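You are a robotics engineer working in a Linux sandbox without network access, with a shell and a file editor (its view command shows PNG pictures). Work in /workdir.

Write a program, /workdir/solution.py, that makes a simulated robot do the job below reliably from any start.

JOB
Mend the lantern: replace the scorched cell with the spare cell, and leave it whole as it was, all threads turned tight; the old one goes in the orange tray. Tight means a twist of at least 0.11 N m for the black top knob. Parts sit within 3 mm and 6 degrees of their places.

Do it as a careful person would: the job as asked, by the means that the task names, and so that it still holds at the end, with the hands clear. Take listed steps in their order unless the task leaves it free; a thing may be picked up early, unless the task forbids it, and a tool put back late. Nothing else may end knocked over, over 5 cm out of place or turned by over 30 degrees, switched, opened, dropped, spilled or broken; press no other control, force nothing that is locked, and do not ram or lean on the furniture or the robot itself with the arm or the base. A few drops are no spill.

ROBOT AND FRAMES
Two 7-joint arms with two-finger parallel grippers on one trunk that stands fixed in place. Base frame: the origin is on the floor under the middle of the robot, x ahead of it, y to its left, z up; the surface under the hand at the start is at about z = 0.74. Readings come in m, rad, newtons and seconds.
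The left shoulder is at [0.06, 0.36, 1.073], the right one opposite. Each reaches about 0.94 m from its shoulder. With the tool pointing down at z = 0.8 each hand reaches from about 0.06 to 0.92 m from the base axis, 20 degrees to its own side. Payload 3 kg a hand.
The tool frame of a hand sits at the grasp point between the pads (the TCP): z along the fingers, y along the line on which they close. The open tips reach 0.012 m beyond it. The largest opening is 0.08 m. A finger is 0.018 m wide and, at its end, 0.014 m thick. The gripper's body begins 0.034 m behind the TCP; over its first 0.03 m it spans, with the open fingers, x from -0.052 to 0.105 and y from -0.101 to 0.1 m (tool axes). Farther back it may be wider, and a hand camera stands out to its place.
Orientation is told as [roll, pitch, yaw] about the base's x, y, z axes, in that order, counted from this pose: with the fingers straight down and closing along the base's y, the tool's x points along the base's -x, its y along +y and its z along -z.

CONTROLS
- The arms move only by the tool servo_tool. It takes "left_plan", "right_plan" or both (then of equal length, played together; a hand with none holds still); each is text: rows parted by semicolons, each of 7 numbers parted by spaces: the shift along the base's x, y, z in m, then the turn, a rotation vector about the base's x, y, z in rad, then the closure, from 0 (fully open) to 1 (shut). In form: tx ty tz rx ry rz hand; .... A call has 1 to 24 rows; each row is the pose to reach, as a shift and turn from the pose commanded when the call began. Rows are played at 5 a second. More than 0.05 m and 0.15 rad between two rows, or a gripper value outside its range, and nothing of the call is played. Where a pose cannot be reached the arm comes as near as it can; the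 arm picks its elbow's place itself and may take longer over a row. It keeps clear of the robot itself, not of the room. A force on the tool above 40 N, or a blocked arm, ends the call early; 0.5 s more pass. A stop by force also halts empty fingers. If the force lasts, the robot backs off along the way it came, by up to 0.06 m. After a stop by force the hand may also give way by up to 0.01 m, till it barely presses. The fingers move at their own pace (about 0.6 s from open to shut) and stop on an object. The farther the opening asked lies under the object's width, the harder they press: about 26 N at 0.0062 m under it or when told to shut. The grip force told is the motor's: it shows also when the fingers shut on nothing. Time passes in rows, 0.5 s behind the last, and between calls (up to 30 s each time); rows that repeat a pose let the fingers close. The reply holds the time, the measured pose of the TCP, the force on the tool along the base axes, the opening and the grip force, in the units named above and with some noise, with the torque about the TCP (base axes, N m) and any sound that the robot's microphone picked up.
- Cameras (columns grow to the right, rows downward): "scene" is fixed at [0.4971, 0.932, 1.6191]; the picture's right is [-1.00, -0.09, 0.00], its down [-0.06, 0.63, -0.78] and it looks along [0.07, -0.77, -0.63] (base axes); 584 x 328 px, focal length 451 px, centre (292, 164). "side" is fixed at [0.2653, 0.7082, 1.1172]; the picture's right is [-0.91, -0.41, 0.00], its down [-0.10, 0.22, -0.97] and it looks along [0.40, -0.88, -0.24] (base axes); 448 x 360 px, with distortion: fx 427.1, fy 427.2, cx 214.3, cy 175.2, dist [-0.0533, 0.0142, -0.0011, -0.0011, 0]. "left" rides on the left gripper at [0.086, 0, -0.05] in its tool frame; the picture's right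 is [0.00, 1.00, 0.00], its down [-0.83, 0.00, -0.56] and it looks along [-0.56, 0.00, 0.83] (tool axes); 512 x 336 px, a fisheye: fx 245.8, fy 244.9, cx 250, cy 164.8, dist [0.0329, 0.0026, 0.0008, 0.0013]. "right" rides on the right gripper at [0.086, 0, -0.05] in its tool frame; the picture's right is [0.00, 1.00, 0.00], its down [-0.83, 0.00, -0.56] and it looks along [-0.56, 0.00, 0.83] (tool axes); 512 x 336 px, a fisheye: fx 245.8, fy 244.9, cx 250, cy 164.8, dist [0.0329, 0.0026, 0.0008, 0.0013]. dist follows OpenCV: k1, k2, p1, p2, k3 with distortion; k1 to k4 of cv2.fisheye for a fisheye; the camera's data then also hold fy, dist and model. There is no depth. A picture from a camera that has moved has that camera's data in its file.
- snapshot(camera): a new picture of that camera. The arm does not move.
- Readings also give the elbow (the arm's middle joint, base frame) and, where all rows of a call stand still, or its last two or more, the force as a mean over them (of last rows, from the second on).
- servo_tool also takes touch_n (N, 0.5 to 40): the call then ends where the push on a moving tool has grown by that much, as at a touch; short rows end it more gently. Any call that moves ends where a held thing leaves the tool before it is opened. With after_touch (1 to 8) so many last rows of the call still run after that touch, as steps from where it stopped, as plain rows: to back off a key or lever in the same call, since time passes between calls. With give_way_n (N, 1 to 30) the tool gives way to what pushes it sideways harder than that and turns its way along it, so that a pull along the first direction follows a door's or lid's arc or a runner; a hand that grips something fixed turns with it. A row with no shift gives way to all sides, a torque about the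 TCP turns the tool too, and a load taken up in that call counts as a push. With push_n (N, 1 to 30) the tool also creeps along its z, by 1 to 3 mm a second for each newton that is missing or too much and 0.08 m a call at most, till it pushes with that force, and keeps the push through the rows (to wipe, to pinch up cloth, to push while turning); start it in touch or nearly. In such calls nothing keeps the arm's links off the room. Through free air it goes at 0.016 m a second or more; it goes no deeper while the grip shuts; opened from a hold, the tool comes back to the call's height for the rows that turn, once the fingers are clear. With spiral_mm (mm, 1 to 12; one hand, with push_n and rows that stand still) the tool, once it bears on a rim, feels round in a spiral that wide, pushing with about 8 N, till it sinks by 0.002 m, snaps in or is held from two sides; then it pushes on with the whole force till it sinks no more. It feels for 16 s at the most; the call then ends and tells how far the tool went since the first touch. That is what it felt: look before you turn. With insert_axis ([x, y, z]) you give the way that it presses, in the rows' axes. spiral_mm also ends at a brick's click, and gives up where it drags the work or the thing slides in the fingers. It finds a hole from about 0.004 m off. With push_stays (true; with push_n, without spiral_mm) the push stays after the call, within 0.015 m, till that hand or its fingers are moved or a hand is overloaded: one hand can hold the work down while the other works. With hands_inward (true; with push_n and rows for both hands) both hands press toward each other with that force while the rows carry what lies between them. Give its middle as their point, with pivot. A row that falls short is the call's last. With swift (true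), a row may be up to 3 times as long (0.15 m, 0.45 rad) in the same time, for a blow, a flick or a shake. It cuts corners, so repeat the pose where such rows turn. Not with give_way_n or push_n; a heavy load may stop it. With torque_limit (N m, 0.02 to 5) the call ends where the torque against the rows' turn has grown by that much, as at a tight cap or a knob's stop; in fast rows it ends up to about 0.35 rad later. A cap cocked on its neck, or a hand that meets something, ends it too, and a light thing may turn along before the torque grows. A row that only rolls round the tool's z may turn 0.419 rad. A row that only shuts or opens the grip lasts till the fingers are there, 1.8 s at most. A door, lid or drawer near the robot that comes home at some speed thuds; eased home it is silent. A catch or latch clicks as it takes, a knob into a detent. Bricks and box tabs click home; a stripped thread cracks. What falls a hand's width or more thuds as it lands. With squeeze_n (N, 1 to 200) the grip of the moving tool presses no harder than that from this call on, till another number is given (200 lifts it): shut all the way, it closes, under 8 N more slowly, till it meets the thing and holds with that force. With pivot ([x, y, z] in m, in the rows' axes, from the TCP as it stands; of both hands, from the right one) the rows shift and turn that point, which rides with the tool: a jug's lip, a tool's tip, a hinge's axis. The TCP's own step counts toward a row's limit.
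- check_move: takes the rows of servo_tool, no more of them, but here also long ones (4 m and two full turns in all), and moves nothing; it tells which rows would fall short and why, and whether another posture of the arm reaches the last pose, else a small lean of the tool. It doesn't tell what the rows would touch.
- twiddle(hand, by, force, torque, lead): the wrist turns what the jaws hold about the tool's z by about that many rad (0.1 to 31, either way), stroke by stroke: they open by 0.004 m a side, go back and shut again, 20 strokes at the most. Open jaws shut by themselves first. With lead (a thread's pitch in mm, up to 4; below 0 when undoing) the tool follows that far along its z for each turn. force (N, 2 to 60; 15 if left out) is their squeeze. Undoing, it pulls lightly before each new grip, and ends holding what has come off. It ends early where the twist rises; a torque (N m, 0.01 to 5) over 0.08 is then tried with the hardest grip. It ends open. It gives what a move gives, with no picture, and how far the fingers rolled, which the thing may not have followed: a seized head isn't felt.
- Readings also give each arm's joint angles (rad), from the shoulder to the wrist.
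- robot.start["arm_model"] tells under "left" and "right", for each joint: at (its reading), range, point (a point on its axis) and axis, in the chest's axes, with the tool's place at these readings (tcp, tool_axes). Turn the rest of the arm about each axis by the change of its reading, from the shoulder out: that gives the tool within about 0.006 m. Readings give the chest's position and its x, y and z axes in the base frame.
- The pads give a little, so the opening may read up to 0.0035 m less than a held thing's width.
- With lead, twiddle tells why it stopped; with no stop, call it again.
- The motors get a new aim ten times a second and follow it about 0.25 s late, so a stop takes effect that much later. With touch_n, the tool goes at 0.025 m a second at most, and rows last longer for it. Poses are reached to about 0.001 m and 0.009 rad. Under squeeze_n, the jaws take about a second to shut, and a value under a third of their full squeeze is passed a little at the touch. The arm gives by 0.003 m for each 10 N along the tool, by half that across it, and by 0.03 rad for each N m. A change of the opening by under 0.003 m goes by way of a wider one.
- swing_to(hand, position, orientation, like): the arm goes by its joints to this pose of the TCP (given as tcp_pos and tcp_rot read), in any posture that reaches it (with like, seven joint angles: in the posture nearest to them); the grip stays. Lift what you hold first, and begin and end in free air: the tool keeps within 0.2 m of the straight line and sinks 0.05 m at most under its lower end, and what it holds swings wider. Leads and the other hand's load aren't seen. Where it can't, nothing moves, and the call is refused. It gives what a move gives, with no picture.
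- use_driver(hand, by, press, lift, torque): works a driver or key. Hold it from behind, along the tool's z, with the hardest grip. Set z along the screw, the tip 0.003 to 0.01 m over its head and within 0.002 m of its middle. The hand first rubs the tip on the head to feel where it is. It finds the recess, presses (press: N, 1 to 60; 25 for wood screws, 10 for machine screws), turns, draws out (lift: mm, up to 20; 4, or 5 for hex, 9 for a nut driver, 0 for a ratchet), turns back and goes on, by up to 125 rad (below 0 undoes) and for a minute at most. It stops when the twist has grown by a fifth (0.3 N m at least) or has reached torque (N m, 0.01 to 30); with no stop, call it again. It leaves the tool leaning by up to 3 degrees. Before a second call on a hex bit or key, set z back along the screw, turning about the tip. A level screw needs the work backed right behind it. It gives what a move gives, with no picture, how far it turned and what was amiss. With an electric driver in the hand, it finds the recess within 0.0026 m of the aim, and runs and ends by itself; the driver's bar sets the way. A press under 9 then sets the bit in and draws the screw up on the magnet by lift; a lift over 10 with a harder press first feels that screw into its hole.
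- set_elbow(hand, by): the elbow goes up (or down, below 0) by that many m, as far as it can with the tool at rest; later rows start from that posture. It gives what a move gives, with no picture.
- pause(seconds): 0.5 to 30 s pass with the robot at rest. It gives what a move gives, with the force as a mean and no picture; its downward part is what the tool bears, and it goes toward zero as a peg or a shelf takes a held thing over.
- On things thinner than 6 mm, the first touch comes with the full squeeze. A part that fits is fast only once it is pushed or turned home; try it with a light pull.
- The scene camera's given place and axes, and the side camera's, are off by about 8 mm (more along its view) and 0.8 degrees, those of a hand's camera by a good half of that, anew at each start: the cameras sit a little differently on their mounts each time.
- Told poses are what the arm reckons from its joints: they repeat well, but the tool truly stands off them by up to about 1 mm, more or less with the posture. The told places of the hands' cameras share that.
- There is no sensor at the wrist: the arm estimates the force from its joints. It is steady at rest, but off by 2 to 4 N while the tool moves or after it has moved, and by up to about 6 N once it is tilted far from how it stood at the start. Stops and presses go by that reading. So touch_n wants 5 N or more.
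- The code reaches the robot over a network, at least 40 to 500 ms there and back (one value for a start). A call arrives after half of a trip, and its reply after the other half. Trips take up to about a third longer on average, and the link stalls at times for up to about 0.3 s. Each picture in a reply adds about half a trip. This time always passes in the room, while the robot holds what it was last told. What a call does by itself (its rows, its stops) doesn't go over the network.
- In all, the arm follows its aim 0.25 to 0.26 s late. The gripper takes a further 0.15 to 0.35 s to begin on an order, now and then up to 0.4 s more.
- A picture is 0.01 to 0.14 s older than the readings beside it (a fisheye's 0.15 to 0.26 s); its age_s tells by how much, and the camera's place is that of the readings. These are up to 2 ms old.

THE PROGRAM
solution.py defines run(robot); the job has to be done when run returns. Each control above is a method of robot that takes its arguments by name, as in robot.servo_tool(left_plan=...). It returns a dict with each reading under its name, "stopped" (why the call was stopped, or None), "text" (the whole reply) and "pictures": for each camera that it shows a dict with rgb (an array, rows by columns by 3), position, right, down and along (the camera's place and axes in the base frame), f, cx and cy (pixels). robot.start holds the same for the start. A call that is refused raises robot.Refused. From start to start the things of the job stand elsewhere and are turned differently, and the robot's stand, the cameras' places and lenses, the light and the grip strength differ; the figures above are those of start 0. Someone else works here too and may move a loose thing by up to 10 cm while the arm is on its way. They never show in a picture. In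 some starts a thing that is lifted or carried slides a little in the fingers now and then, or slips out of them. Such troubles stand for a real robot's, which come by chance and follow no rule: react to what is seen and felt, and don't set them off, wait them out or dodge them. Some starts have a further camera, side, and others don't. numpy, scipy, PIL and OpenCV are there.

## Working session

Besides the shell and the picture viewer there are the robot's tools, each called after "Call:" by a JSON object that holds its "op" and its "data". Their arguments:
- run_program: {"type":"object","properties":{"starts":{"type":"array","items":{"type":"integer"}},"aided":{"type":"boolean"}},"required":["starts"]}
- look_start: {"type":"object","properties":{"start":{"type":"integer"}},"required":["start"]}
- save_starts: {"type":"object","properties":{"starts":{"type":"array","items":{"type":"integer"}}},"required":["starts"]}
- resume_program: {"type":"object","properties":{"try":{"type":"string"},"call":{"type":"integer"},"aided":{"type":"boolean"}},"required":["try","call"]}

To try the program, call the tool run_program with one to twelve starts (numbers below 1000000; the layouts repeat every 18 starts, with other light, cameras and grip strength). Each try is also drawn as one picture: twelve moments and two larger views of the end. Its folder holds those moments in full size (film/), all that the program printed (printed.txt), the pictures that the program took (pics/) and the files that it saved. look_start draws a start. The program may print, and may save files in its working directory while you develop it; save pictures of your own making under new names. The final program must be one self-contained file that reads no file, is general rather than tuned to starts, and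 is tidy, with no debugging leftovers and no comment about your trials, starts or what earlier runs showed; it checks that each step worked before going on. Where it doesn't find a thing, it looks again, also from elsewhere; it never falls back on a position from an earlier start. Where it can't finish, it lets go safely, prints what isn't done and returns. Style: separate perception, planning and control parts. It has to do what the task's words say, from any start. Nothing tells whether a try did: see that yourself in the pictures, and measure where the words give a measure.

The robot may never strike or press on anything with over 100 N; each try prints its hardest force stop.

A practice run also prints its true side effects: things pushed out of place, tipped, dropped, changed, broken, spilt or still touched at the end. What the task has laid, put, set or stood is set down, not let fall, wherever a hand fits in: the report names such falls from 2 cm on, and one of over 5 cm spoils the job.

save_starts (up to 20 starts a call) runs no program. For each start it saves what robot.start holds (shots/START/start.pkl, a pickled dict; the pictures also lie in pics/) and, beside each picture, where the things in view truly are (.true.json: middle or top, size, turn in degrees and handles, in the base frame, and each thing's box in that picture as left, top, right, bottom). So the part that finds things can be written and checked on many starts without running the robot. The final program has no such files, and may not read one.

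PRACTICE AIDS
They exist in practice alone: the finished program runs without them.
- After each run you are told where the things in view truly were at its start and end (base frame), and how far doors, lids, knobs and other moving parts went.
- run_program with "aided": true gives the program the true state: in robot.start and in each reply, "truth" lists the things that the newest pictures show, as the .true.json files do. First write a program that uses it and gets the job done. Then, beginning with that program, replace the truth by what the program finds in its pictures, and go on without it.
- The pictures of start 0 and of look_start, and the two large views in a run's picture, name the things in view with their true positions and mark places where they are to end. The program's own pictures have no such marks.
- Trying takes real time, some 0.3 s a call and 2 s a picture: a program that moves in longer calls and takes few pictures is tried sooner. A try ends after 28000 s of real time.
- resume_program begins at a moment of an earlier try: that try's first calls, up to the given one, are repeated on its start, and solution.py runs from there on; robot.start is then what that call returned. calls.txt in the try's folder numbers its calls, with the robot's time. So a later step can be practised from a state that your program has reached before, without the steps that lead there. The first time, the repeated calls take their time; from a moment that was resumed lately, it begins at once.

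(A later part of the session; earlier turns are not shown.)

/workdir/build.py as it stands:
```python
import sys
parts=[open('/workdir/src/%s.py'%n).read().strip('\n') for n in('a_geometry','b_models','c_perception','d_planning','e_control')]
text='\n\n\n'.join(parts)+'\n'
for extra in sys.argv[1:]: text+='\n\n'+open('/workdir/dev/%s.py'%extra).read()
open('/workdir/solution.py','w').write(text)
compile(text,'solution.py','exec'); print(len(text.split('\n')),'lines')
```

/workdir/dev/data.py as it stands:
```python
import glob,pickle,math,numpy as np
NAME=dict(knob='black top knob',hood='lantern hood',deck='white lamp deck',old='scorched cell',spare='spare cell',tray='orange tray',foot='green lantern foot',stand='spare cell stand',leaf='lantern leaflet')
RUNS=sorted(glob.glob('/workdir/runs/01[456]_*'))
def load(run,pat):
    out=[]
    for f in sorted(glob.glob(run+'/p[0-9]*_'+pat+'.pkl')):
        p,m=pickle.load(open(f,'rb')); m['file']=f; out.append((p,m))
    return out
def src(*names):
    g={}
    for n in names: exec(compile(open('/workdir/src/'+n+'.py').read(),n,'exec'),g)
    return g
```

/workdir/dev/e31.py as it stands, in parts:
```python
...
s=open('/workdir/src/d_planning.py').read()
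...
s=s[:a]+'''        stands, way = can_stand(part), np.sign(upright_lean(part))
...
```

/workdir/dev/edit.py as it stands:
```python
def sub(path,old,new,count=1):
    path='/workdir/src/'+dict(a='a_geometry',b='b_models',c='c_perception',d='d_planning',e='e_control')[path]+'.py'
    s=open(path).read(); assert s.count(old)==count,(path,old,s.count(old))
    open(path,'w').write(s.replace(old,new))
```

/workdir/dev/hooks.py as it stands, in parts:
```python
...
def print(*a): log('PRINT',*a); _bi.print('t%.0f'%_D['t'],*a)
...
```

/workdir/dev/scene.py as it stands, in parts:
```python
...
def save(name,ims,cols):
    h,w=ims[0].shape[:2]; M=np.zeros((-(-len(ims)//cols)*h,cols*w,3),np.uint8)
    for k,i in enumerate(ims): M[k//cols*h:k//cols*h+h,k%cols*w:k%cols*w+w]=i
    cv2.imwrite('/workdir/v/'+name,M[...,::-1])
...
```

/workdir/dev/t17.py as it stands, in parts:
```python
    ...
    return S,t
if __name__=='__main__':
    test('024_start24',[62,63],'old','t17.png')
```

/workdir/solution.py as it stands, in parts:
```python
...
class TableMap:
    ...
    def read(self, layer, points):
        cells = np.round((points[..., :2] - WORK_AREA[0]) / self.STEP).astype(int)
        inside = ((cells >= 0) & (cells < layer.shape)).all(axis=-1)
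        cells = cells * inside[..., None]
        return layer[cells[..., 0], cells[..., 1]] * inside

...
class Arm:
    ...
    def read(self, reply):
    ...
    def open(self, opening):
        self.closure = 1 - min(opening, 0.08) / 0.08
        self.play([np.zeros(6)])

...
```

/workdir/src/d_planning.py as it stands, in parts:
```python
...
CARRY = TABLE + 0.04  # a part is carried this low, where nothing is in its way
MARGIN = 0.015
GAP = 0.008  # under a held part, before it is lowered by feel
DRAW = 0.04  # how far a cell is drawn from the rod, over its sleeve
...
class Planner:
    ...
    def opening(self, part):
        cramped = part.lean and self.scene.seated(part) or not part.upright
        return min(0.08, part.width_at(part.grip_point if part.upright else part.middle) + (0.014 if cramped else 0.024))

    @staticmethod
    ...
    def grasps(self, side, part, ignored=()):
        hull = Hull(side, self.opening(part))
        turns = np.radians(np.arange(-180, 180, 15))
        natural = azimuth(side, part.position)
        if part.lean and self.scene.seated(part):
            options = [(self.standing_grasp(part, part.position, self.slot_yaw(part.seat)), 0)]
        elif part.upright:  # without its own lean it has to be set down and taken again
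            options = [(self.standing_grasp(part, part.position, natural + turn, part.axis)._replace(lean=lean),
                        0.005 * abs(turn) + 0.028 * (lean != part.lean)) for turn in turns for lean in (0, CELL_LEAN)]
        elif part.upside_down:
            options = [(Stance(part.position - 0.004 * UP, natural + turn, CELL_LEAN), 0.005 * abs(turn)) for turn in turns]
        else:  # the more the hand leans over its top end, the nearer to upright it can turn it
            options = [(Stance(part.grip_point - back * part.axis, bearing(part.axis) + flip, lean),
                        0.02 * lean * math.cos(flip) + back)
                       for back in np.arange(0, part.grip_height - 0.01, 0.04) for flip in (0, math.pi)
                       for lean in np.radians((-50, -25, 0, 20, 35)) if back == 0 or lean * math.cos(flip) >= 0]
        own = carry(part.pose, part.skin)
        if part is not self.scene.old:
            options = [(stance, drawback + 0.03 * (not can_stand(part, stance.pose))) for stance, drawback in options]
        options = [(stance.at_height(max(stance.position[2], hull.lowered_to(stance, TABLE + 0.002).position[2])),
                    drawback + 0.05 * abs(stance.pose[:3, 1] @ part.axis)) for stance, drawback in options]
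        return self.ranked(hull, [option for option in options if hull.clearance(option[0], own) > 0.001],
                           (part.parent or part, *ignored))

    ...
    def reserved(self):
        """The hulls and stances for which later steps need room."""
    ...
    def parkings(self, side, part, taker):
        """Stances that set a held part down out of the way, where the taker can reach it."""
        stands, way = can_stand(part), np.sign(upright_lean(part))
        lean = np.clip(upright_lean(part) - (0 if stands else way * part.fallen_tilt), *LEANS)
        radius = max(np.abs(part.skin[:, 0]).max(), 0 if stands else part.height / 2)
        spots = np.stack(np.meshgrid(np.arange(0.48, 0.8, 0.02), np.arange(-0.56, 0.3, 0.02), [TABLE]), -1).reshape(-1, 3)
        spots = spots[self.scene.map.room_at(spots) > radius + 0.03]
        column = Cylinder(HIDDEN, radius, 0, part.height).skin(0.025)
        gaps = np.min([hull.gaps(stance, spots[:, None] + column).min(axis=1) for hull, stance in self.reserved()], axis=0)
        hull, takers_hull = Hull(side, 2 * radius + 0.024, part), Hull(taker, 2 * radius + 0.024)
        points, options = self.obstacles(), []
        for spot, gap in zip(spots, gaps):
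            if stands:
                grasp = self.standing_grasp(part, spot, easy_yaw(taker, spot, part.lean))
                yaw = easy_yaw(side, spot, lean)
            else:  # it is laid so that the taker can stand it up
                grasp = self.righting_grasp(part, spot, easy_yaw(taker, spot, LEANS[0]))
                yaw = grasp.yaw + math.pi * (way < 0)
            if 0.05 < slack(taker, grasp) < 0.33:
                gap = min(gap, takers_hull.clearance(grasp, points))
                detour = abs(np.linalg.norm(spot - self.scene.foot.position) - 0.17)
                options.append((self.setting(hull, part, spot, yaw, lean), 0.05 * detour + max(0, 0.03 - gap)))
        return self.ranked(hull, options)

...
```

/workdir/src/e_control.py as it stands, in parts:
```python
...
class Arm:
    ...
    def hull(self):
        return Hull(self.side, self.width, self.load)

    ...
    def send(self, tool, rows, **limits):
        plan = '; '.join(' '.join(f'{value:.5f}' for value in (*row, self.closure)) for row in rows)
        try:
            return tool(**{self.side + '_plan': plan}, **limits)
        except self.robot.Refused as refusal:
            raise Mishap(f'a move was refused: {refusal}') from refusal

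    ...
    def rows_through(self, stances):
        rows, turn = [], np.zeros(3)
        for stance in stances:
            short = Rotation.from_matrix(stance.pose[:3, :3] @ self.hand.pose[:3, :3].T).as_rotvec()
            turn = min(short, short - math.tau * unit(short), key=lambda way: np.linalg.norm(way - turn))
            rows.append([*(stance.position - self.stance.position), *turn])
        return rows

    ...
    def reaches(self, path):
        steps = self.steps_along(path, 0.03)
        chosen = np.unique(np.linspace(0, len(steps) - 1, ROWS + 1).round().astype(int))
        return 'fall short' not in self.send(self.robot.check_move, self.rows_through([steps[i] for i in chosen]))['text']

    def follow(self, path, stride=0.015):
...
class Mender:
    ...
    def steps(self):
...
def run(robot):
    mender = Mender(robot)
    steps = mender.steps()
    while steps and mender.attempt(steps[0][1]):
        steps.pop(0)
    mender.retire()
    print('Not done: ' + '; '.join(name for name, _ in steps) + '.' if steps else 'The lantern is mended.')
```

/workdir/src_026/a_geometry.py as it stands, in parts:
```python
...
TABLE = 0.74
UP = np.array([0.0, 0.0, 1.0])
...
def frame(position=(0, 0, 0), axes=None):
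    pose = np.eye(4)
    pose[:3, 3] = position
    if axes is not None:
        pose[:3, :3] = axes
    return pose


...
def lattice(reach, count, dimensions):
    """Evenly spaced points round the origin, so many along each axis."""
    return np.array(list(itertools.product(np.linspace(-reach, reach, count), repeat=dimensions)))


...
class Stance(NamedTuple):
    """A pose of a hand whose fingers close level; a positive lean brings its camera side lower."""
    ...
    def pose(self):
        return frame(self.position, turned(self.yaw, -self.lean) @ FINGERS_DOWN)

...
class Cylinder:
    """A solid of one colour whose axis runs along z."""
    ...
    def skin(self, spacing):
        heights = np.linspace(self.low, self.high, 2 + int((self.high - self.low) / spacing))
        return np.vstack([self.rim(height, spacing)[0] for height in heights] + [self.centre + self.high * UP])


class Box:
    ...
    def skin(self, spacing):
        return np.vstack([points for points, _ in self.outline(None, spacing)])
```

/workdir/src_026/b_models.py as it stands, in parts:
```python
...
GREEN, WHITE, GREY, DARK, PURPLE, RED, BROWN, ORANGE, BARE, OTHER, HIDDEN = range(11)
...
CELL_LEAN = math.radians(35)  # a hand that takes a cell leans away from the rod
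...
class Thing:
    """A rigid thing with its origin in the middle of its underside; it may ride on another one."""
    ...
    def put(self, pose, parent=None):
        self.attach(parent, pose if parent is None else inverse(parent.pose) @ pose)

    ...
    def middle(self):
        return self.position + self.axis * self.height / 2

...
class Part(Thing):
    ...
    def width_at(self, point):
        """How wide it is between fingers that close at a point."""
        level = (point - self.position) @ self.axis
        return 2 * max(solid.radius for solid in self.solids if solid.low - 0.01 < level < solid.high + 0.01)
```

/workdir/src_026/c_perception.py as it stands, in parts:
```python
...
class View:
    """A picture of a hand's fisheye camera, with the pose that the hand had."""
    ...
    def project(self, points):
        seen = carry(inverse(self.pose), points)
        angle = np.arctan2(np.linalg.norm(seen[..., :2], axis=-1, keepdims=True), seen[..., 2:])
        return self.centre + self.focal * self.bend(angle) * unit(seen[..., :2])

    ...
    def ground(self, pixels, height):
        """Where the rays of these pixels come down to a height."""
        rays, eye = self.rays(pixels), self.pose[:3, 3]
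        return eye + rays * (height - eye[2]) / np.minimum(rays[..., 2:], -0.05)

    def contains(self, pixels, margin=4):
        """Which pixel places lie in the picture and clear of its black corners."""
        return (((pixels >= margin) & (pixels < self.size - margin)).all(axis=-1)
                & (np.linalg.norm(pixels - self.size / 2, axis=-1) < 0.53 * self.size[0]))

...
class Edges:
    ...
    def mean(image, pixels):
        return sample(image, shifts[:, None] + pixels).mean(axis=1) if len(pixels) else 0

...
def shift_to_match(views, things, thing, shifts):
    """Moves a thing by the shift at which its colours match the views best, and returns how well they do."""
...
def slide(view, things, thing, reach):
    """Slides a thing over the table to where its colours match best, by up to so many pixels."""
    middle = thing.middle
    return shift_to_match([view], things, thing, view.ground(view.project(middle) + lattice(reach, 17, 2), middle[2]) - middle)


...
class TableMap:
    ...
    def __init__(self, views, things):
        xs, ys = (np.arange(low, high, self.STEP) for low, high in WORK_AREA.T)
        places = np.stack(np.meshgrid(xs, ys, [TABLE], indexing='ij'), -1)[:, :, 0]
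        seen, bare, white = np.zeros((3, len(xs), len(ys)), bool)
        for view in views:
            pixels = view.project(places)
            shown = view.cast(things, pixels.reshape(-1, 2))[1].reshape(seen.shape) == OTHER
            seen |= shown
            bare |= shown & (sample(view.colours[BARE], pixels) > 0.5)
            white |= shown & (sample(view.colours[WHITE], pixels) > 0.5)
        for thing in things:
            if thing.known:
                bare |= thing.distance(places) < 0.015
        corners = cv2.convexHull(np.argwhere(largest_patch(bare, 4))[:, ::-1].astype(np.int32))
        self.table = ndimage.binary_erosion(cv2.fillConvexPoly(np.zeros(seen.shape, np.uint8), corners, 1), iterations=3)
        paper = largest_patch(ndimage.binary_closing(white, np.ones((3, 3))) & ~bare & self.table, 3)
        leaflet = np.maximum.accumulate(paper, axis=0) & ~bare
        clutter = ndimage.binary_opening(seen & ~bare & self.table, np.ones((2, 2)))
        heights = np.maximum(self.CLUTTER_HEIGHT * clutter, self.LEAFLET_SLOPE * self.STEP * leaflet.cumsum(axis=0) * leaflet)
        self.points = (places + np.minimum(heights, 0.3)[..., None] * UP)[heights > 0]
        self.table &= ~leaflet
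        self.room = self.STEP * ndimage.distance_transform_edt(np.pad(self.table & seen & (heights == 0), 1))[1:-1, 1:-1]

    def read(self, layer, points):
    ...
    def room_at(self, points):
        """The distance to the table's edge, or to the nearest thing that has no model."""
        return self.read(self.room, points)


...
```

```bash
cd /workdir/dev && cat > e32.py <<'E'
from edit import sub
sub('c','''    return shift_to_match([view], things, thing, view.ground(view.project(middle) + lattice(reach, 17, 2), middle[2]) - middle)
''','''    places = view.ground(view.project(middle) + lattice(reach, 17, 2), middle[2])
    return shift_to_match([view], things, thing, places - middle)
''')
sub('c','''        self.table = ndimage.binary_erosion(cv2.fillConvexPoly(np.zeros(seen.shape, np.uint8), corners, 1), iterations=3)
''','''        top = cv2.fillConvexPoly(np.zeros(seen.shape, np.uint8), corners, 1)
        self.table = ndimage.binary_erosion(top, iterations=3)
''')
sub('c','''        heights = np.maximum(self.CLUTTER_HEIGHT * clutter, self.LEAFLET_SLOPE * self.STEP * leaflet.cumsum(axis=0) * leaflet)
''','''        leaflet_depth = self.STEP * leaflet.cumsum(axis=0) * leaflet
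        heights = np.maximum(self.CLUTTER_HEIGHT * clutter, self.LEAFLET_SLOPE * leaflet_depth)
''')
sub('c','''        self.room = self.STEP * ndimage.distance_transform_edt(np.pad(self.table & seen & (heights == 0), 1))[1:-1, 1:-1]
''','''        free = self.table & seen & (heights == 0)
        self.room = self.STEP * ndimage.distance_transform_edt(np.pad(free, 1))[1:-1, 1:-1]
''')
sub('d','''        return min(0.08, part.width_at(part.grip_point if part.upright else part.middle) + (0.014 if cramped else 0.024))
''','''        width = part.width_at(part.grip_point if part.upright else part.middle)
        return min(0.08, width + (0.014 if cramped else 0.024))
''')
sub('d','''            options = [(Stance(part.position - 0.004 * UP, natural + turn, CELL_LEAN), 0.005 * abs(turn)) for turn in turns]
''','''            options = [(Stance(part.position - 0.004 * UP, natural + turn, CELL_LEAN), 0.005 * abs(turn))
                       for turn in turns]
''')
sub('d','''        spots = np.stack(np.meshgrid(np.arange(0.48, 0.8, 0.02), np.arange(-0.56, 0.3, 0.02), [TABLE]), -1).reshape(-1, 3)
        spots = spots[self.scene.map.room_at(spots) > radius + 0.03]
        column = Cylinder(HIDDEN, radius, 0, part.height).skin(0.025)
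        gaps = np.min([hull.gaps(stance, spots[:, None] + column).min(axis=1) for hull, stance in self.reserved()], axis=0)
''','''        spots = PARKING_SPOTS[self.scene.map.room_at(PARKING_SPOTS) > radius + 0.03]
        columns = spots[:, None] + Cylinder(HIDDEN, radius, 0, part.height).skin(0.025)
        gaps = np.min([hull.gaps(stance, columns).min(axis=1) for hull, stance in self.reserved()], axis=0)
''')
sub('d','''MARGIN = 0.015
''','''PARKING_SPOTS = np.array([(x, y, TABLE) for y in np.arange(-0.56, 0.3, 0.02) for x in np.arange(0.48, 0.8, 0.02)])
MARGIN = 0.015
''')
sub('e','''        return 'fall short' not in self.send(self.robot.check_move, self.rows_through([steps[i] for i in chosen]))['text']
''','''        reply = self.send(self.robot.check_move, self.rows_through([steps[i] for i in chosen]))
        return 'fall short' not in reply['text']
''')
E
python e32.py; cd ..; awk 'length>120{print FILENAME":"FNR": "length}' src/*.py; cp -r src src_032; python build.py; cd dev; OMP_NUM_THREADS=1 timeout 20 python t9.py | cut -c1-200 | head -3; cat t13.py
```

```text
1961 lines
L0 right left foot [ 0.55 -0.11] knob 42 280 [ 0.58 -0.28] hood 42 284 [0.5  0.12] lamp 42 198 [ 0.74 -0.14] old by left S(0.534 -0.096 0.805 y-52 l35) lay 33 S(0.816 0.177 0.780 y-194 l-25) True spar
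L9 right right foot [ 0.81 -0.16] knob 34 416 [ 0.64 -0.2 ] hood 34 373 [ 0.6  -0.36] lamp 34 285 [ 0.68 -0.04] old by right S(0.788 -0.172 0.805 y31 l35) lay 11 S(0.814 0.071 0.773 y189 l-35) True sp
L1 right right foot [ 0.8  -0.16] knob 34 370 [ 0.64 -0.1 ] hood 34 365 [ 0.74 -0.36] lamp 34 286 [ 0.7  -0.04] old by right S(0.783 -0.163 0.805 y15 l35) lay 21 S(0.808 0.039 0.780 y167 l-25) True sp
import re,sys,pickle,numpy as np,glob
allp=[]
for d in sys.argv[1:]:
    L=open(d+'/log.txt').read().split('\n')
    i0=max(i for i,l in enumerate(L) if 'insert knob' in l)
    # last look before first watch_lantern
    iw=next(i for i in range(i0,len(L)) if 'watch_lantern' in L[i])
    looks=[int(re.search(r'look p(\d+)',l)[1]) for l in L[i0:iw] if 'look p' in l]
    meta=pickle.load(open(d+'/p%03d_v.pkl'%looks[-2],'rb'))[1]
    k,f=meta['all']['black top knob'],meta['all']['green lantern foot']
    rel=(k['yaw']-f['yaw'])%360; rel0=rel; tot=0; pts=[]; mode=''; und0=None
    for l in L[iw:]:
        if ' tighten' in l: mode='t'
        if 'straighten' in l: break
        m=re.search(r'watch_lantern -> (\S+) undone(\S+) Tz(\S+) F\[.*?, .*?, (.*?)\] rel(\d+)',l)
        if not m: continue
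        r=float(m[5]); step=(rel-r+20)%360-20; tot+=step; rel=r
        if mode=='t' and float(m[4])>3.5: pts.append((tot,float(m[3]),float(m[1]),float(m[2])))
    p=np.array(pts); off=p[:7,1].mean()
    print(d,'engage rel',rel0,'total %.0f'%tot,'(6.15 turns = 2214) model undone %.2f'%p[-1,3],' '.join('%.0f:%.2f%s'%(a-2214,t-off,'*' if g<-.04 else '') for a,t,g,u in p[7:]))
    allp+=[(a-2214,t-off,g) for a,t,g,u in p]
a=np.array(allp)
for lo in range(-130,30,10):
    s=a[(a[:,0]>=lo)&(a[:,0]<lo+10)]
    if len(s): print(lo,len(s),'mean %.3f sd %.3f'%(s[:,1].mean(),s[:,1].std()),'drag %.2f'%(s[:,2]<-.04).mean())
```

Call:
{"op": "run_program", "data": {"starts": [100,101,102,103,104,105,106,107,108,109,110,111]}}

```text
start 100: the program ran to its end; ended at 771 s after 584 calls; force stops 0; side effects: none; picture: runs/032_start100/film.png
truly, at the start (base frame, m): green lantern foot middle [0.675, -0.201, 0.806], turned -101.0 degrees; spare cell middle [0.762, -0.278, 0.772], turned -125.0 degrees; lantern hood middle [0.669, -0.226, 0.809], turned -101.0 degrees; black top knob middle [0.669, -0.226, 0.874], turned -101.0 degrees; scrap top [0.83, -0.026, 0.744], turned -90.0 degrees
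truly, at the end (base frame, m): green lantern foot middle [0.673, -0.201, 0.806], turned -98.0 degrees; spare cell middle [0.652, -0.225, 0.786], turned 146.0 degrees; lantern hood middle [0.669, -0.227, 0.809], turned -98.0 degrees; black top knob middle [0.669, -0.227, 0.874], turned 45.0 degrees; scorched cell middle [0.834, -0.026, 0.753], turned 93.0 degrees; scrap top [0.83, -0.026, 0.744], turned -90.0 degrees; copper link middle [0.505, 0.55, 0.745], turned -90.0 degrees; black terminal lug middle [0.58, 0.554, 0.76], turned -90.0 degrees; copper link middle [0.505, 0.66, 0.745], turned -90.0 degrees; red terminal lug middle [0.58, 0.651, 0.76], turned -90.0 degrees
The knob is tight: it took about 0.27 N m.
The lantern is mended.

start 101: the program ran to its end; ended at 861 s after 647 calls; force stops 0; side effects: none; picture: runs/032_start101/film.png
truly, at the start (base frame, m): green lantern foot middle [0.668, -0.003, 0.806], turned -93.0 degrees; spare cell middle [0.718, -0.109, 0.772], turned -9.0 degrees; lantern hood middle [0.667, -0.029, 0.809], turned -93.0 degrees; black top knob middle [0.667, -0.029, 0.874], turned -93.0 degrees; scrap top [0.83, 0.174, 0.744], turned -90.0 degrees; spare cell stand middle [0.73, -0.276, 0.752], turned -90.0 degrees; lantern leaflet middle [0.927, -0.131, 0.873], turned -86.0 degrees
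truly, at the end (base frame, m): green lantern foot middle [0.667, -0.004, 0.806], turned -95.0 degrees; lantern hood middle [0.665, -0.03, 0.809], turned -95.0 degrees; black top knob middle [0.665, -0.03, 0.874], turned 30.0 degrees; scorched cell middle [0.836, 0.172, 0.753], turned 76.0 degrees; scrap top [0.83, 0.174, 0.744], turned -90.0 degrees
Trouble: the lamp deck has slipped out of the fingers.
Trouble: no hand can get at the spare cell.
The knob is tight: it took about 0.22 N m.
The lantern is mended.

start 102: the program ran to its end; ended at 805 s after 615 calls; force stops 0; side effects: none; picture: runs/032_start102/film.png
truly, at the start (base frame, m): green lantern foot middle [0.636, -0.143, 0.806], turned -68.0 degrees; spare cell middle [0.781, -0.258, 0.772], turned -94.0 degrees; lantern hood middle [0.646, -0.167, 0.809], turned -68.0 degrees; black top knob middle [0.646, -0.167, 0.874], turned -68.0 degrees; scrap top [0.865, -0.095, 0.744], turned 179.0 degrees; spare cell stand middle [0.78, -0.376, 0.752], turned -90.0 degrees
truly, at the end (base frame, m): green lantern foot middle [0.638, -0.143, 0.806], turned -71.0 degrees; spare cell middle [0.63, -0.173, 0.786], turned -95.0 degrees; lantern hood middle [0.647, -0.167, 0.809], turned -71.0 degrees; black top knob middle [0.646, -0.168, 0.874], turned 66.0 degrees; scorched cell middle [0.86, -0.102, 0.753], turned 68.0 degrees; scrap top [0.865, -0.095, 0.744], turned 179.0 degrees; copper link middle [0.555, 0.65, 0.745], turned -90.0 degrees
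Trouble: the knob has slipped out of the fingers.
Trouble: the spare cell has slipped out of the fingers.
The knob is tight: it took about 0.26 N m.
The lantern is mended.

start 103: the program ran to its end; ended at 822 s after 597 calls; force stops 0; side effects: none; picture: runs/032_start103/film.png
truly, at the start (base frame, m): green lantern foot middle [0.736, -0.012, 0.806], turned -56.0 degrees; spare cell middle [0.759, -0.19, 0.772], turned 156.0 degrees; lantern hood middle [0.751, -0.033, 0.809], turned -56.0 degrees; black top knob middle [0.751, -0.033, 0.874], turned -56.0 degrees; scrap top [0.83, 0.174, 0.744], turned -90.0 degrees; orange tray middle [0.83, 0.174, 0.754], turned -90.0 degrees
truly, at the end (base frame, m): green lantern foot middle [0.737, -0.012, 0.806], turned -57.0 degrees; spare cell middle [0.736, -0.043, 0.786], turned -154.0 degrees; lantern hood middle [0.751, -0.033, 0.809], turned -56.0 degrees; black top knob middle [0.751, -0.034, 0.874], turned 77.0 degrees; scorched cell middle [0.834, 0.173, 0.753], turned 77.0 degrees; scrap top [0.83, 0.174, 0.744], turned -90.0 degrees
The knob is tight: it took about 0.32 N m.
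The lantern is mended.

start 104: the program ran to its end; ended at 966 s after 703 calls; force stops 0; side effects: none; picture: runs/032_start104/film.png
truly, at the start (base frame, m): green lantern foot middle [0.658, -0.155, 0.806], turned -27.0 degrees; spare cell middle [0.554, -0.297, 0.772], turned -169.0 degrees; lantern hood middle [0.681, -0.166, 0.809], turned -27.0 degrees; black top knob middle [0.681, -0.166, 0.874], turned -27.0 degrees; scrap top [0.83, 0.074, 0.744], turned -90.0 degrees; spare cell stand middle [0.73, -0.376, 0.752], turned -90.0 degrees
truly, at the end (base frame, m): green lantern foot middle [0.657, -0.155, 0.806], turned -29.0 degrees; spare cell middle [0.672, -0.182, 0.786], turned -174.0 degrees; lantern hood middle [0.681, -0.166, 0.809], turned -105.0 degrees; black top knob middle [0.68, -0.167, 0.874], turned 168.0 degrees; scorched cell middle [0.83, 0.073, 0.753], turned 99.0 degrees; scrap top [0.83, 0.074, 0.744], turned -90.0 degrees; copper link middle [0.505, 0.65, 0.745], turned -90.0 degrees; black terminal lug middle [0.58, 0.654, 0.76], turned -90.0 degrees
Trouble: the hood has slipped out of the fingers.
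Trouble: the lamp deck has slipped out of the fingers.
Trouble: the knob has slipped out of the fingers.
The knob is tight: it took about 0.15 N m.
The lantern is mended.

start 105: the program ran to its end; ended at 853 s after 541 calls; force stops 0; side effects: none; picture: runs/032_start105/film.png
truly, at the start (base frame, m): green lantern foot middle [0.618, -0.232, 0.806], turned -86.0 degrees; spare cell middle [0.651, -0.385, 0.772], turned 28.0 degrees; lantern hood middle [0.62, -0.258, 0.809], turned -86.0 degrees; black top knob middle [0.62, -0.258, 0.874], turned -86.0 degrees; scrap top [0.813, -0.246, 0.744], turned -83.0 degrees; spare cell stand middle [0.73, -0.426, 0.752], turned -90.0 degrees
truly, at the end (base frame, m): green lantern foot middle [0.624, -0.236, 0.806], turned -92.0 degrees; spare cell middle [0.606, -0.261, 0.786], turned -15.0 degrees; lantern hood middle [0.623, -0.262, 0.809], turned -93.0 degrees; black top knob middle [0.623, -0.262, 0.874], turned 36.0 degrees; scorched cell middle [0.813, -0.236, 0.753], turned 178.0 degrees; scrap top [0.813, -0.246, 0.744], turned -83.0 degrees; copper link middle [0.505, 0.6, 0.745], turned -90.0 degrees; black terminal lug middle [0.58, 0.604, 0.76], turned -90.0 degrees
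The knob is tight: it took about 0.33 N m.
The lantern is mended.

start 106: the program ran to its end; ended at 984 s after 560 calls; force stops 0; side effects: none; picture: runs/032_start106/film.png
truly, at the start (base frame, m): green lantern foot middle [0.66, -0.302, 0.806], turned -61.0 degrees; spare cell middle [0.696, -0.148, 0.772], turned 129.0 degrees; lantern hood middle [0.672, -0.324, 0.809], turned -61.0 degrees; black top knob middle [0.672, -0.324, 0.874], turned -61.0 degrees; scrap top [0.83, -0.026, 0.744], turned -90.0 degrees
truly, at the end (base frame, m): green lantern foot middle [0.657, -0.303, 0.806], turned -62.0 degrees; spare cell middle [0.655, -0.334, 0.786], turned -177.0 degrees; lantern hood middle [0.67, -0.326, 0.809], turned -61.0 degrees; black top knob middle [0.67, -0.326, 0.874], turned 17.0 degrees; scorched cell middle [0.837, -0.029, 0.753], turned 73.0 degrees; scrap top [0.83, -0.026, 0.744], turned -90.0 degrees; copper link middle [0.505, 0.55, 0.745], turned -90.0 degrees; black terminal lug middle [0.58, 0.554, 0.76], turned -90.0 degrees; copper link middle [0.505, 0.66, 0.745], turned -90.0 degrees; red terminal lug middle [0.58, 0.651, 0.76], turned -90.0 degrees
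The knob is tight: it took about 0.22 N m.
The lantern is mended.

start 107: the program ran to its end; ended at 792 s after 562 calls; force stops 0; side effects: none; picture: runs/032_start107/film.png
truly, at the start (base frame, m): green lantern foot middle [0.706, -0.175, 0.806], turned -69.0 degrees; spare cell middle [0.779, -0.284, 0.772], turned 62.0 degrees; lantern hood middle [0.715, -0.199, 0.809], turned -69.0 degrees; black top knob middle [0.715, -0.199, 0.874], turned -69.0 degrees; scrap top [0.83, 0.074, 0.744], turned -90.0 degrees; spare cell stand middle [0.73, -0.376, 0.752], turned -90.0 degrees; orange tray middle [0.83, 0.074, 0.754], turned -90.0 degrees
truly, at the end (base frame, m): green lantern foot middle [0.706, -0.175, 0.806], turned -69.0 degrees; spare cell middle [0.7, -0.205, 0.786], turned 31.0 degrees; lantern hood middle [0.716, -0.198, 0.809], turned -69.0 degrees; black top knob middle [0.716, -0.199, 0.874], turned -2.0 degrees; scorched cell middle [0.832, 0.076, 0.753], turned 99.0 degrees; scrap top [0.83, 0.074, 0.744], turned -90.0 degrees; copper link middle [0.505, 0.65, 0.745], turned -90.0 degrees; black terminal lug middle [0.58, 0.654, 0.76], turned -90.0 degrees
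The knob is tight: it took about 0.16 N m.
The lantern is mended.

start 108: the program ran to its end; ended at 951 s after 600 calls; force stops 0; side effects: none; picture: runs/032_start108/film.png
truly, at the start (base frame, m): green lantern foot middle [0.567, -0.096, 0.806], turned -142.0 degrees; spare cell middle [0.67, 0.0, 0.772], turned -13.0 degrees; lantern hood middle [0.546, -0.113, 0.809], turned -142.0 degrees; black top knob middle [0.546, -0.113, 0.874], turned -142.0 degrees; scrap top [0.83, 0.174, 0.744], turned -90.0 degrees; orange tray middle [0.83, 0.174, 0.754], turned -90.0 degrees; spare cell stand middle [0.73, -0.276, 0.752], turned -90.0 degrees
truly, at the end (base frame, m): green lantern foot middle [0.566, -0.099, 0.806], turned -143.0 degrees; spare cell middle [0.535, -0.101, 0.786], turned -22.0 degrees; lantern hood middle [0.545, -0.114, 0.809], turned -142.0 degrees; black top knob middle [0.545, -0.115, 0.874], turned 7.0 degrees; scorched cell middle [0.837, 0.172, 0.753], turned 76.0 degrees; scrap top [0.83, 0.174, 0.744], turned -90.0 degrees
The knob is tight: it took about 0.27 N m.
The lantern is mended.

start 109: the program ran to its end; ended at 767 s after 556 calls; force stops 0; side effects: none; picture: runs/032_start109/film.png
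truly, at the start (base frame, m): green lantern foot middle [0.796, -0.133, 0.806], turned -75.0 degrees; spare cell middle [0.577, -0.268, 0.772], turned 146.0 degrees; lantern hood middle [0.803, -0.159, 0.809], turned -75.0 degrees; black top knob middle [0.803, -0.159, 0.874], turned -75.0 degrees; scrap top [0.822, 0.036, 0.744], turned -12.0 degrees; orange tray middle [0.822, 0.036, 0.754], turned -12.0 degrees; spare cell stand middle [0.78, -0.276, 0.752], turned -90.0 degrees
truly, at the end (base frame, m): green lantern foot middle [0.795, -0.134, 0.806], turned -75.0 degrees; spare cell middle [0.784, -0.164, 0.786], turned -148.0 degrees; lantern hood middle [0.802, -0.16, 0.809], turned -75.0 degrees; black top knob middle [0.801, -0.159, 0.874], turned 59.0 degrees; scorched cell middle [0.826, 0.035, 0.753], turned 77.0 degrees; scrap top [0.822, 0.036, 0.744], turned -11.0 degrees
The knob is tight: it took about 0.21 N m.
The lantern is mended.

start 110: the program ran to its end; ended at 997 s after 700 calls; force stops 0; side effects: none; picture: runs/032_start110/film.png
truly, at the start (base frame, m): green lantern foot middle [0.72, -0.119, 0.806], turned -125.0 degrees; spare cell middle [0.794, -0.264, 0.772], turned -63.0 degrees; lantern hood middle [0.706, -0.14, 0.809], turned -125.0 degrees; black top knob middle [0.706, -0.14, 0.874], turned -125.0 degrees; scrap top [0.83, 0.174, 0.744], turned -90.0 degrees; orange tray middle [0.83, 0.174, 0.754], turned -90.0 degrees; spare cell stand middle [0.798, -0.304, 0.752], turned -108.0 degrees
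truly, at the end (base frame, m): green lantern foot middle [0.718, -0.119, 0.806], turned -124.0 degrees; spare cell middle [0.689, -0.131, 0.786], turned -180.0 degrees; lantern hood middle [0.703, -0.142, 0.809], turned -171.0 degrees; black top knob middle [0.703, -0.141, 0.874], turned -45.0 degrees; scorched cell middle [0.839, 0.174, 0.753], turned 75.0 degrees; scrap top [0.83, 0.174, 0.744], turned -90.0 degrees
Trouble: the hood has slipped out of the fingers.
The knob is tight: it took about 0.22 N m.
The lantern is mended.

start 111: the program ran to its end; ended at 899 s after 601 calls; force stops 0; side effects: none; picture: runs/032_start111/film.png
truly, at the start (base frame, m): green lantern foot middle [0.726, -0.144, 0.806], turned -146.0 degrees; spare cell middle [0.833, -0.19, 0.772], turned -65.0 degrees; lantern hood middle [0.704, -0.159, 0.809], turned -146.0 degrees; black top knob middle [0.704, -0.159, 0.874], turned -146.0 degrees; scrap top [0.88, 0.024, 0.744], turned -90.0 degrees
truly, at the end (base frame, m): green lantern foot middle [0.726, -0.144, 0.806], turned -147.0 degrees; spare cell middle [0.695, -0.144, 0.786], turned 150.0 degrees; lantern hood middle [0.704, -0.159, 0.809], turned -148.0 degrees; black top knob middle [0.705, -0.158, 0.874], turned -10.0 degrees; scorched cell middle [0.882, 0.023, 0.753], turned 88.0 degrees; scrap top [0.88, 0.024, 0.744], turned -90.0 degrees; copper link middle [0.555, 0.6, 0.745], turned -90.0 degrees; black terminal lug middle [0.63, 0.604, 0.76], turned -90.0 degrees
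The knob is tight: it took about 0.33 N m.
The lantern is mended.
```

View /workdir/runs/032_start101/film.png

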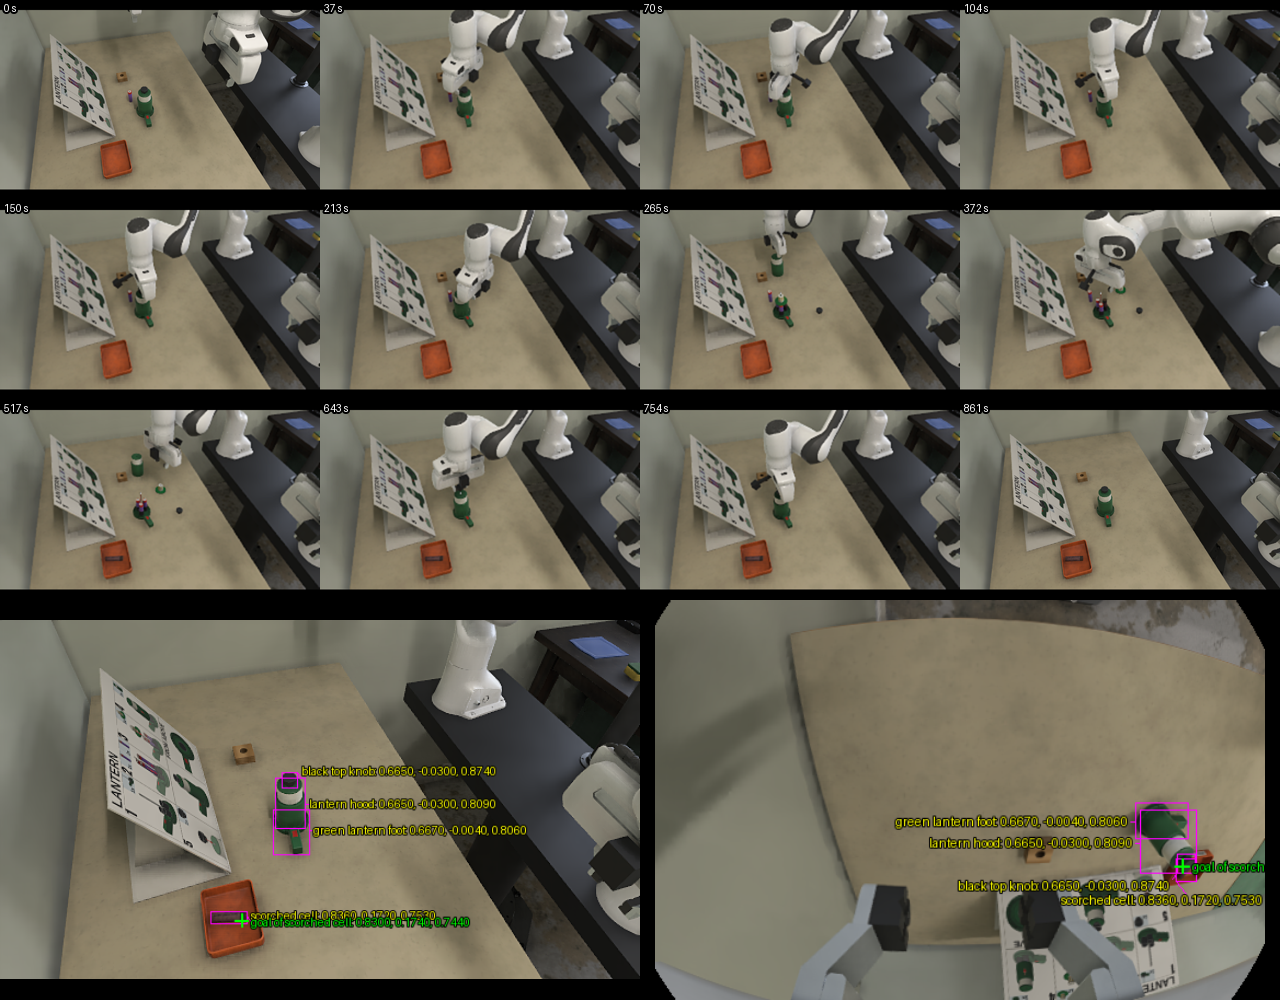

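```bash
cd /workdir; ls runs/032_start101 runs/032_start101/film; ls runs/032_start101/pics | wc -l; ls runs/032_start101/pics | head -8; cat runs/032_start101/printed.txt; cmp solution.py <(python - <<'E'
parts=[open('/workdir/src/%s.py'%n).read().strip('\n') for n in('a_geometry','b_models','c_perception','d_planning','e_control')]
print('\n\n\n'.join(parts))
E
) && echo same; cp solution.py solution_032.py
```

```text
runs/032_start101:
calls.txt
film
film.png
pics
printed.txt
solution.py

runs/032_start101/film:
00_0s.png
01_37s.png
02_70s.png
03_104s.png
04_150s.png
05_213s.png
06_265s.png
07_372s.png
08_517s.png
09_643s.png
10_754s.png
11_861s.png
300
000_left.json
000_left.png
000_right.json
000_right.png
000_scene.json
000_scene.png
000_side.json
000_side.png
Trouble: the lamp deck has slipped out of the fingers.
Trouble: no hand can get at the spare cell.
The knob is tight: it took about 0.22 N m.
The lantern is mended.
same
```

```bash
cd /workdir; cat runs/032_start101/pics/$(ls runs/032_start101/pics | grep json | tail -1); ls runs/032_start101/pics | grep png | tr '\n' ' '; echo; head -5 runs/032_start101/calls.txt; grep -c snapshot runs/032_start101/calls.txt
```

```text
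{"position": [0.7596, 0.0441, 0.9956], "right": [-0.8727, 0.4883, 0.004], "down": [0.4066, 0.722, 0.5599], "along": [0.2705, 0.4902, -0.8286], "f": 245.8, "cx": 250.0, "cy": 164.8, "fy": 244.9, "dist": [0.0329, 0.0026, 0.0008, 0.0013], "model": "fisheye", "age_s": 0.226}000_left.png 000_right.png 000_scene.png 000_side.png 006_right.png 010_right.png 014_right.png 019_right.png 024_right.png 027_right.png 033_right.png 038_right.png 043_right.png 048_right.png 052_right.png 064_right.png 066_right.png 076_right.png 078_right.png 084_right.png 086_right.png 096_right.png 098_right.png 107_right.png 109_right.png 119_right.png 121_right.png 127_right.png 129_right.png 138_right.png 141_right.png 149_right.png 151_right.png 159_right.png 161_right.png 169_right.png 171_right.png 178_right.png 180_right.png 189_right.png 192_right.png 197_right.png 200_right.png 206_right.png 212_right.png 216_right.png 220_right.png 232_right.png 236_right.png 242_right.png 246_right.png 250_right.png 260_right.png 264_right.png 269_right.png 273_right.png 283_right.png 287_right.png 293_right.png 297_right.png 303_left.png 308_left.png 312_left.png 315_left.png 318_left.png 322_left.png 327_left.png 332_left.png 337_left.png 344_left.png 353_left.png 358_left.png 363_left.png 368_left.png 373_left.png 380_right.png 385_right.png 397_right.png 401_right.png 404_right.png 408_right.png 413_right.png 417_right.png 423_right.png 432_right.png 436_right.png 440_right.png 445_right.png 453_right.png 457_right.png 461_right.png 468_right.png 472_right.png 475_right.png 478_right.png 487_right.png 490_right.png 495_right.png 504_right.png 509_right.png 512_right.png 514_right.png 519_right.png 521_right.png 529_right.png 531_right.png 539_right.png 541_right.png 546_right.png 548_right.png 554_right.png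 556_right.png 562_right.png 565_right.png 573_right.png 575_right.png 583_right.png 585_right.png 593_right.png 595_right.png 604_right.png 606_right.png 612_right.png 614_right.png 616_right.png 618_right.png 620_right.png 622_right.png 624_right.png 626_right.png 628_right.png 631_right.png 633_right.png 641_right.png 643_right.png 646_right.png 648_right.png 650_right.png 652_right.png 654_right.png 656_right.png 659_right.png 661_right.png 671_right.png 675_right.png 679_right.png 683_right.png 687_right.png 694_left.png 698_left.png 
1 3.0 s servo_tool
2 3.9 s servo_tool
3 4.0 s check_move
4 6.3 s servo_tool
5 6.4 s snapshot
146
```

```bash
cd /workdir/dev && cat > verify.py <<'E'
# close-ups of the lantern during reassembly, from the pictures of a clean run
from scene import *
import json,glob
from PIL import Image
def views(run):
    for f in sorted(glob.glob('/workdir/runs/%s/pics/*_right.png'%run))[1:]:
        p=json.load(open(f[:-3]+'json')); p['rgb']=np.array(Image.open(f).convert('RGB'))
        h=Thing('hand',[]); h.put(frame()); yield int(f.split('/')[-1][:3]),p,h
def crop(v,p,c,tag):
    px=v.project(c); r=int(.085/np.linalg.norm(c-v.pose[:3,3])*250)
    im=cv2.getRectSubPix(p['rgb'],(2*r,2*r),tuple(map(float,px))); im=cv2.resize((255*(im/255.)**.7).astype(np.uint8),(210,210),interpolation=cv2.INTER_CUBIC)
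    cv2.putText(im,tag,(2,14),0,.45,(255,255,0),1); return im
def check(run,xy):
    base=np.array([*xy,TABLE]); rows=[]
    for n,p,h in views(run):
        v=View(p,h,np.zeros(6)); px=v.project(base+.06*UP)
        if not v.contains(px,40): continue
        d=np.linalg.norm(base+.06*UP-v.pose[:3,3]); r=int(.035/d*250)
        box=lambda col:cv2.getRectSubPix(v.colours[col],(2*r,2*r),tuple(map(float,px))).mean()
        rows.append((n,box(RED),box(PURPLE),box(WHITE),crop(v,p,base+.06*UP,'%s #%d'%(run.split('start')[1],n))))
    late=[r for r in rows if r[0]>.5*rows[-1][0]]
    three=max(late,key=lambda r:r[1]*min(r[2],.05))
    deck=[r for r in late if r[2]>.02 and r[0]>three[0]]
    return [three[-1],(deck or [three])[-1][-1],rows[-1][-1]]
if __name__=='__main__':
    XY={10:(.669,-.226),11:(.667,-.029),12:(.646,-.167),13:(.751,-.033),14:(.681,-.166),15:(.62,-.258),16:(.672,-.324),17:(.715,-.199),0:(.546,-.113),1:(.803,-.159),2:(.706,-.14),3:(.704,-.159),4:(.683,-.156),5:(.7,-.11),6:(.673,-.04),7:(.75,-.12),8:(.77,-.21),9:(.805,-.161)}
    runs=sorted(os.path.basename(d) for d in glob.glob('/workdir/runs/%s_*'%sys.argv[1]))
    save('verify%s.png'%sys.argv[1],[im for r in runs for im in check(r,XY[int(r.split('start')[1])%18])],6)
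E
time OMP_NUM_THREADS=1 python verify.py 032
```

```text
real	2m4.279s
user	1m59.755s
sys	0m1.242s
```

View /workdir/v/verify032.png

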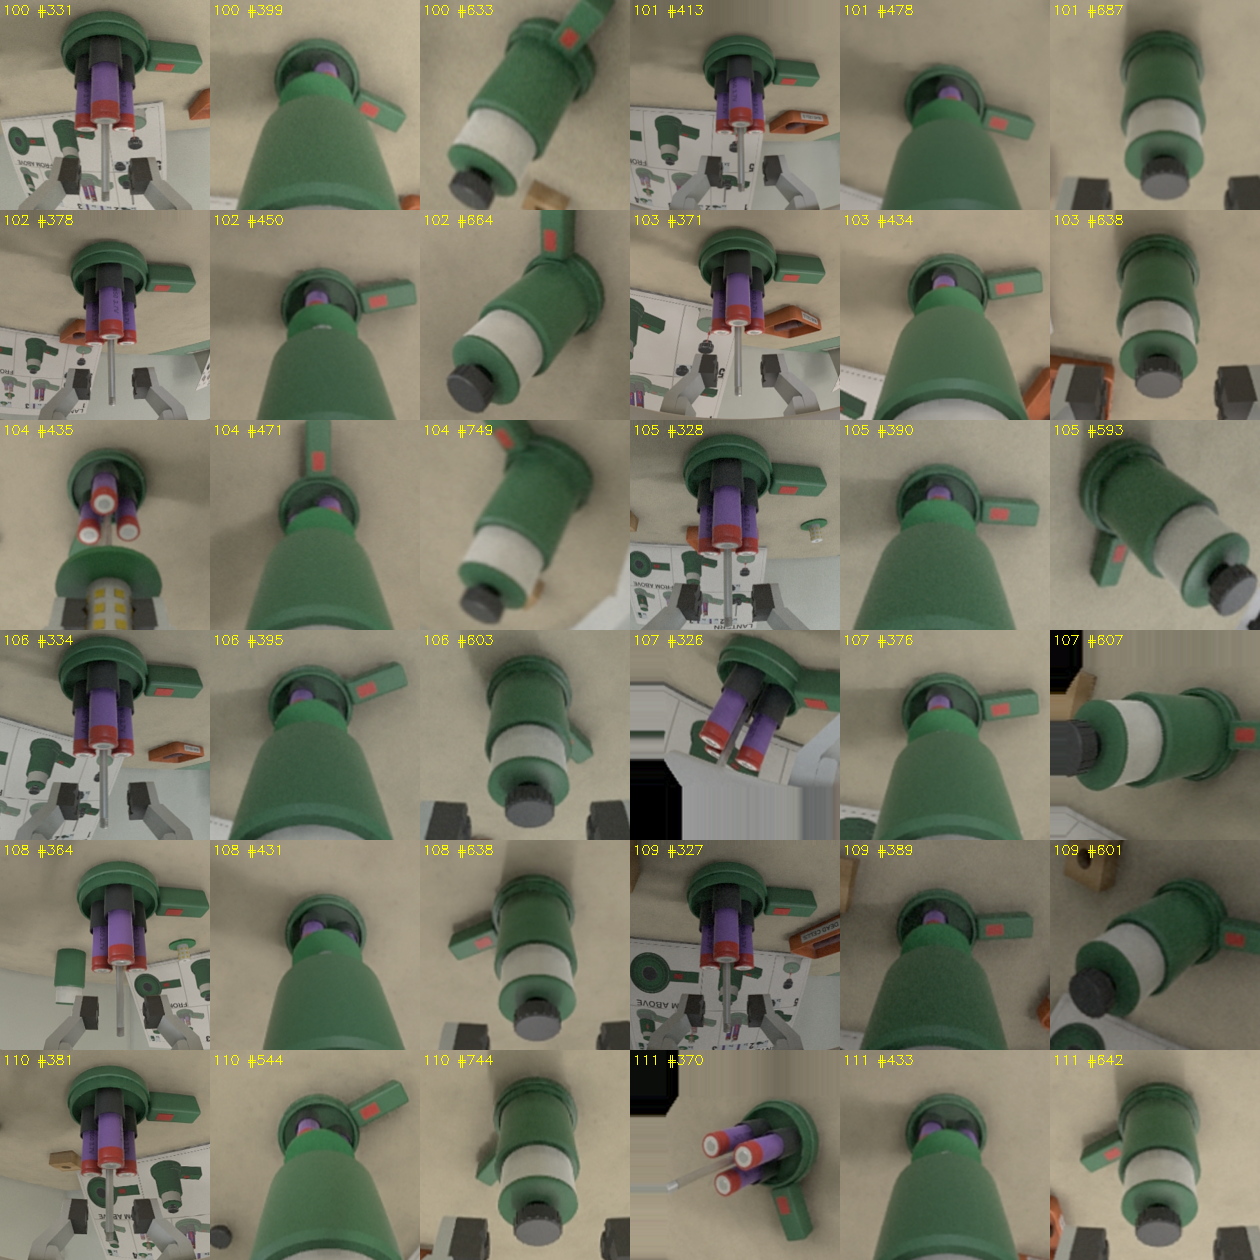

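```bash
cd /workdir && python build.py hooks
```

```text
2054 lines
```

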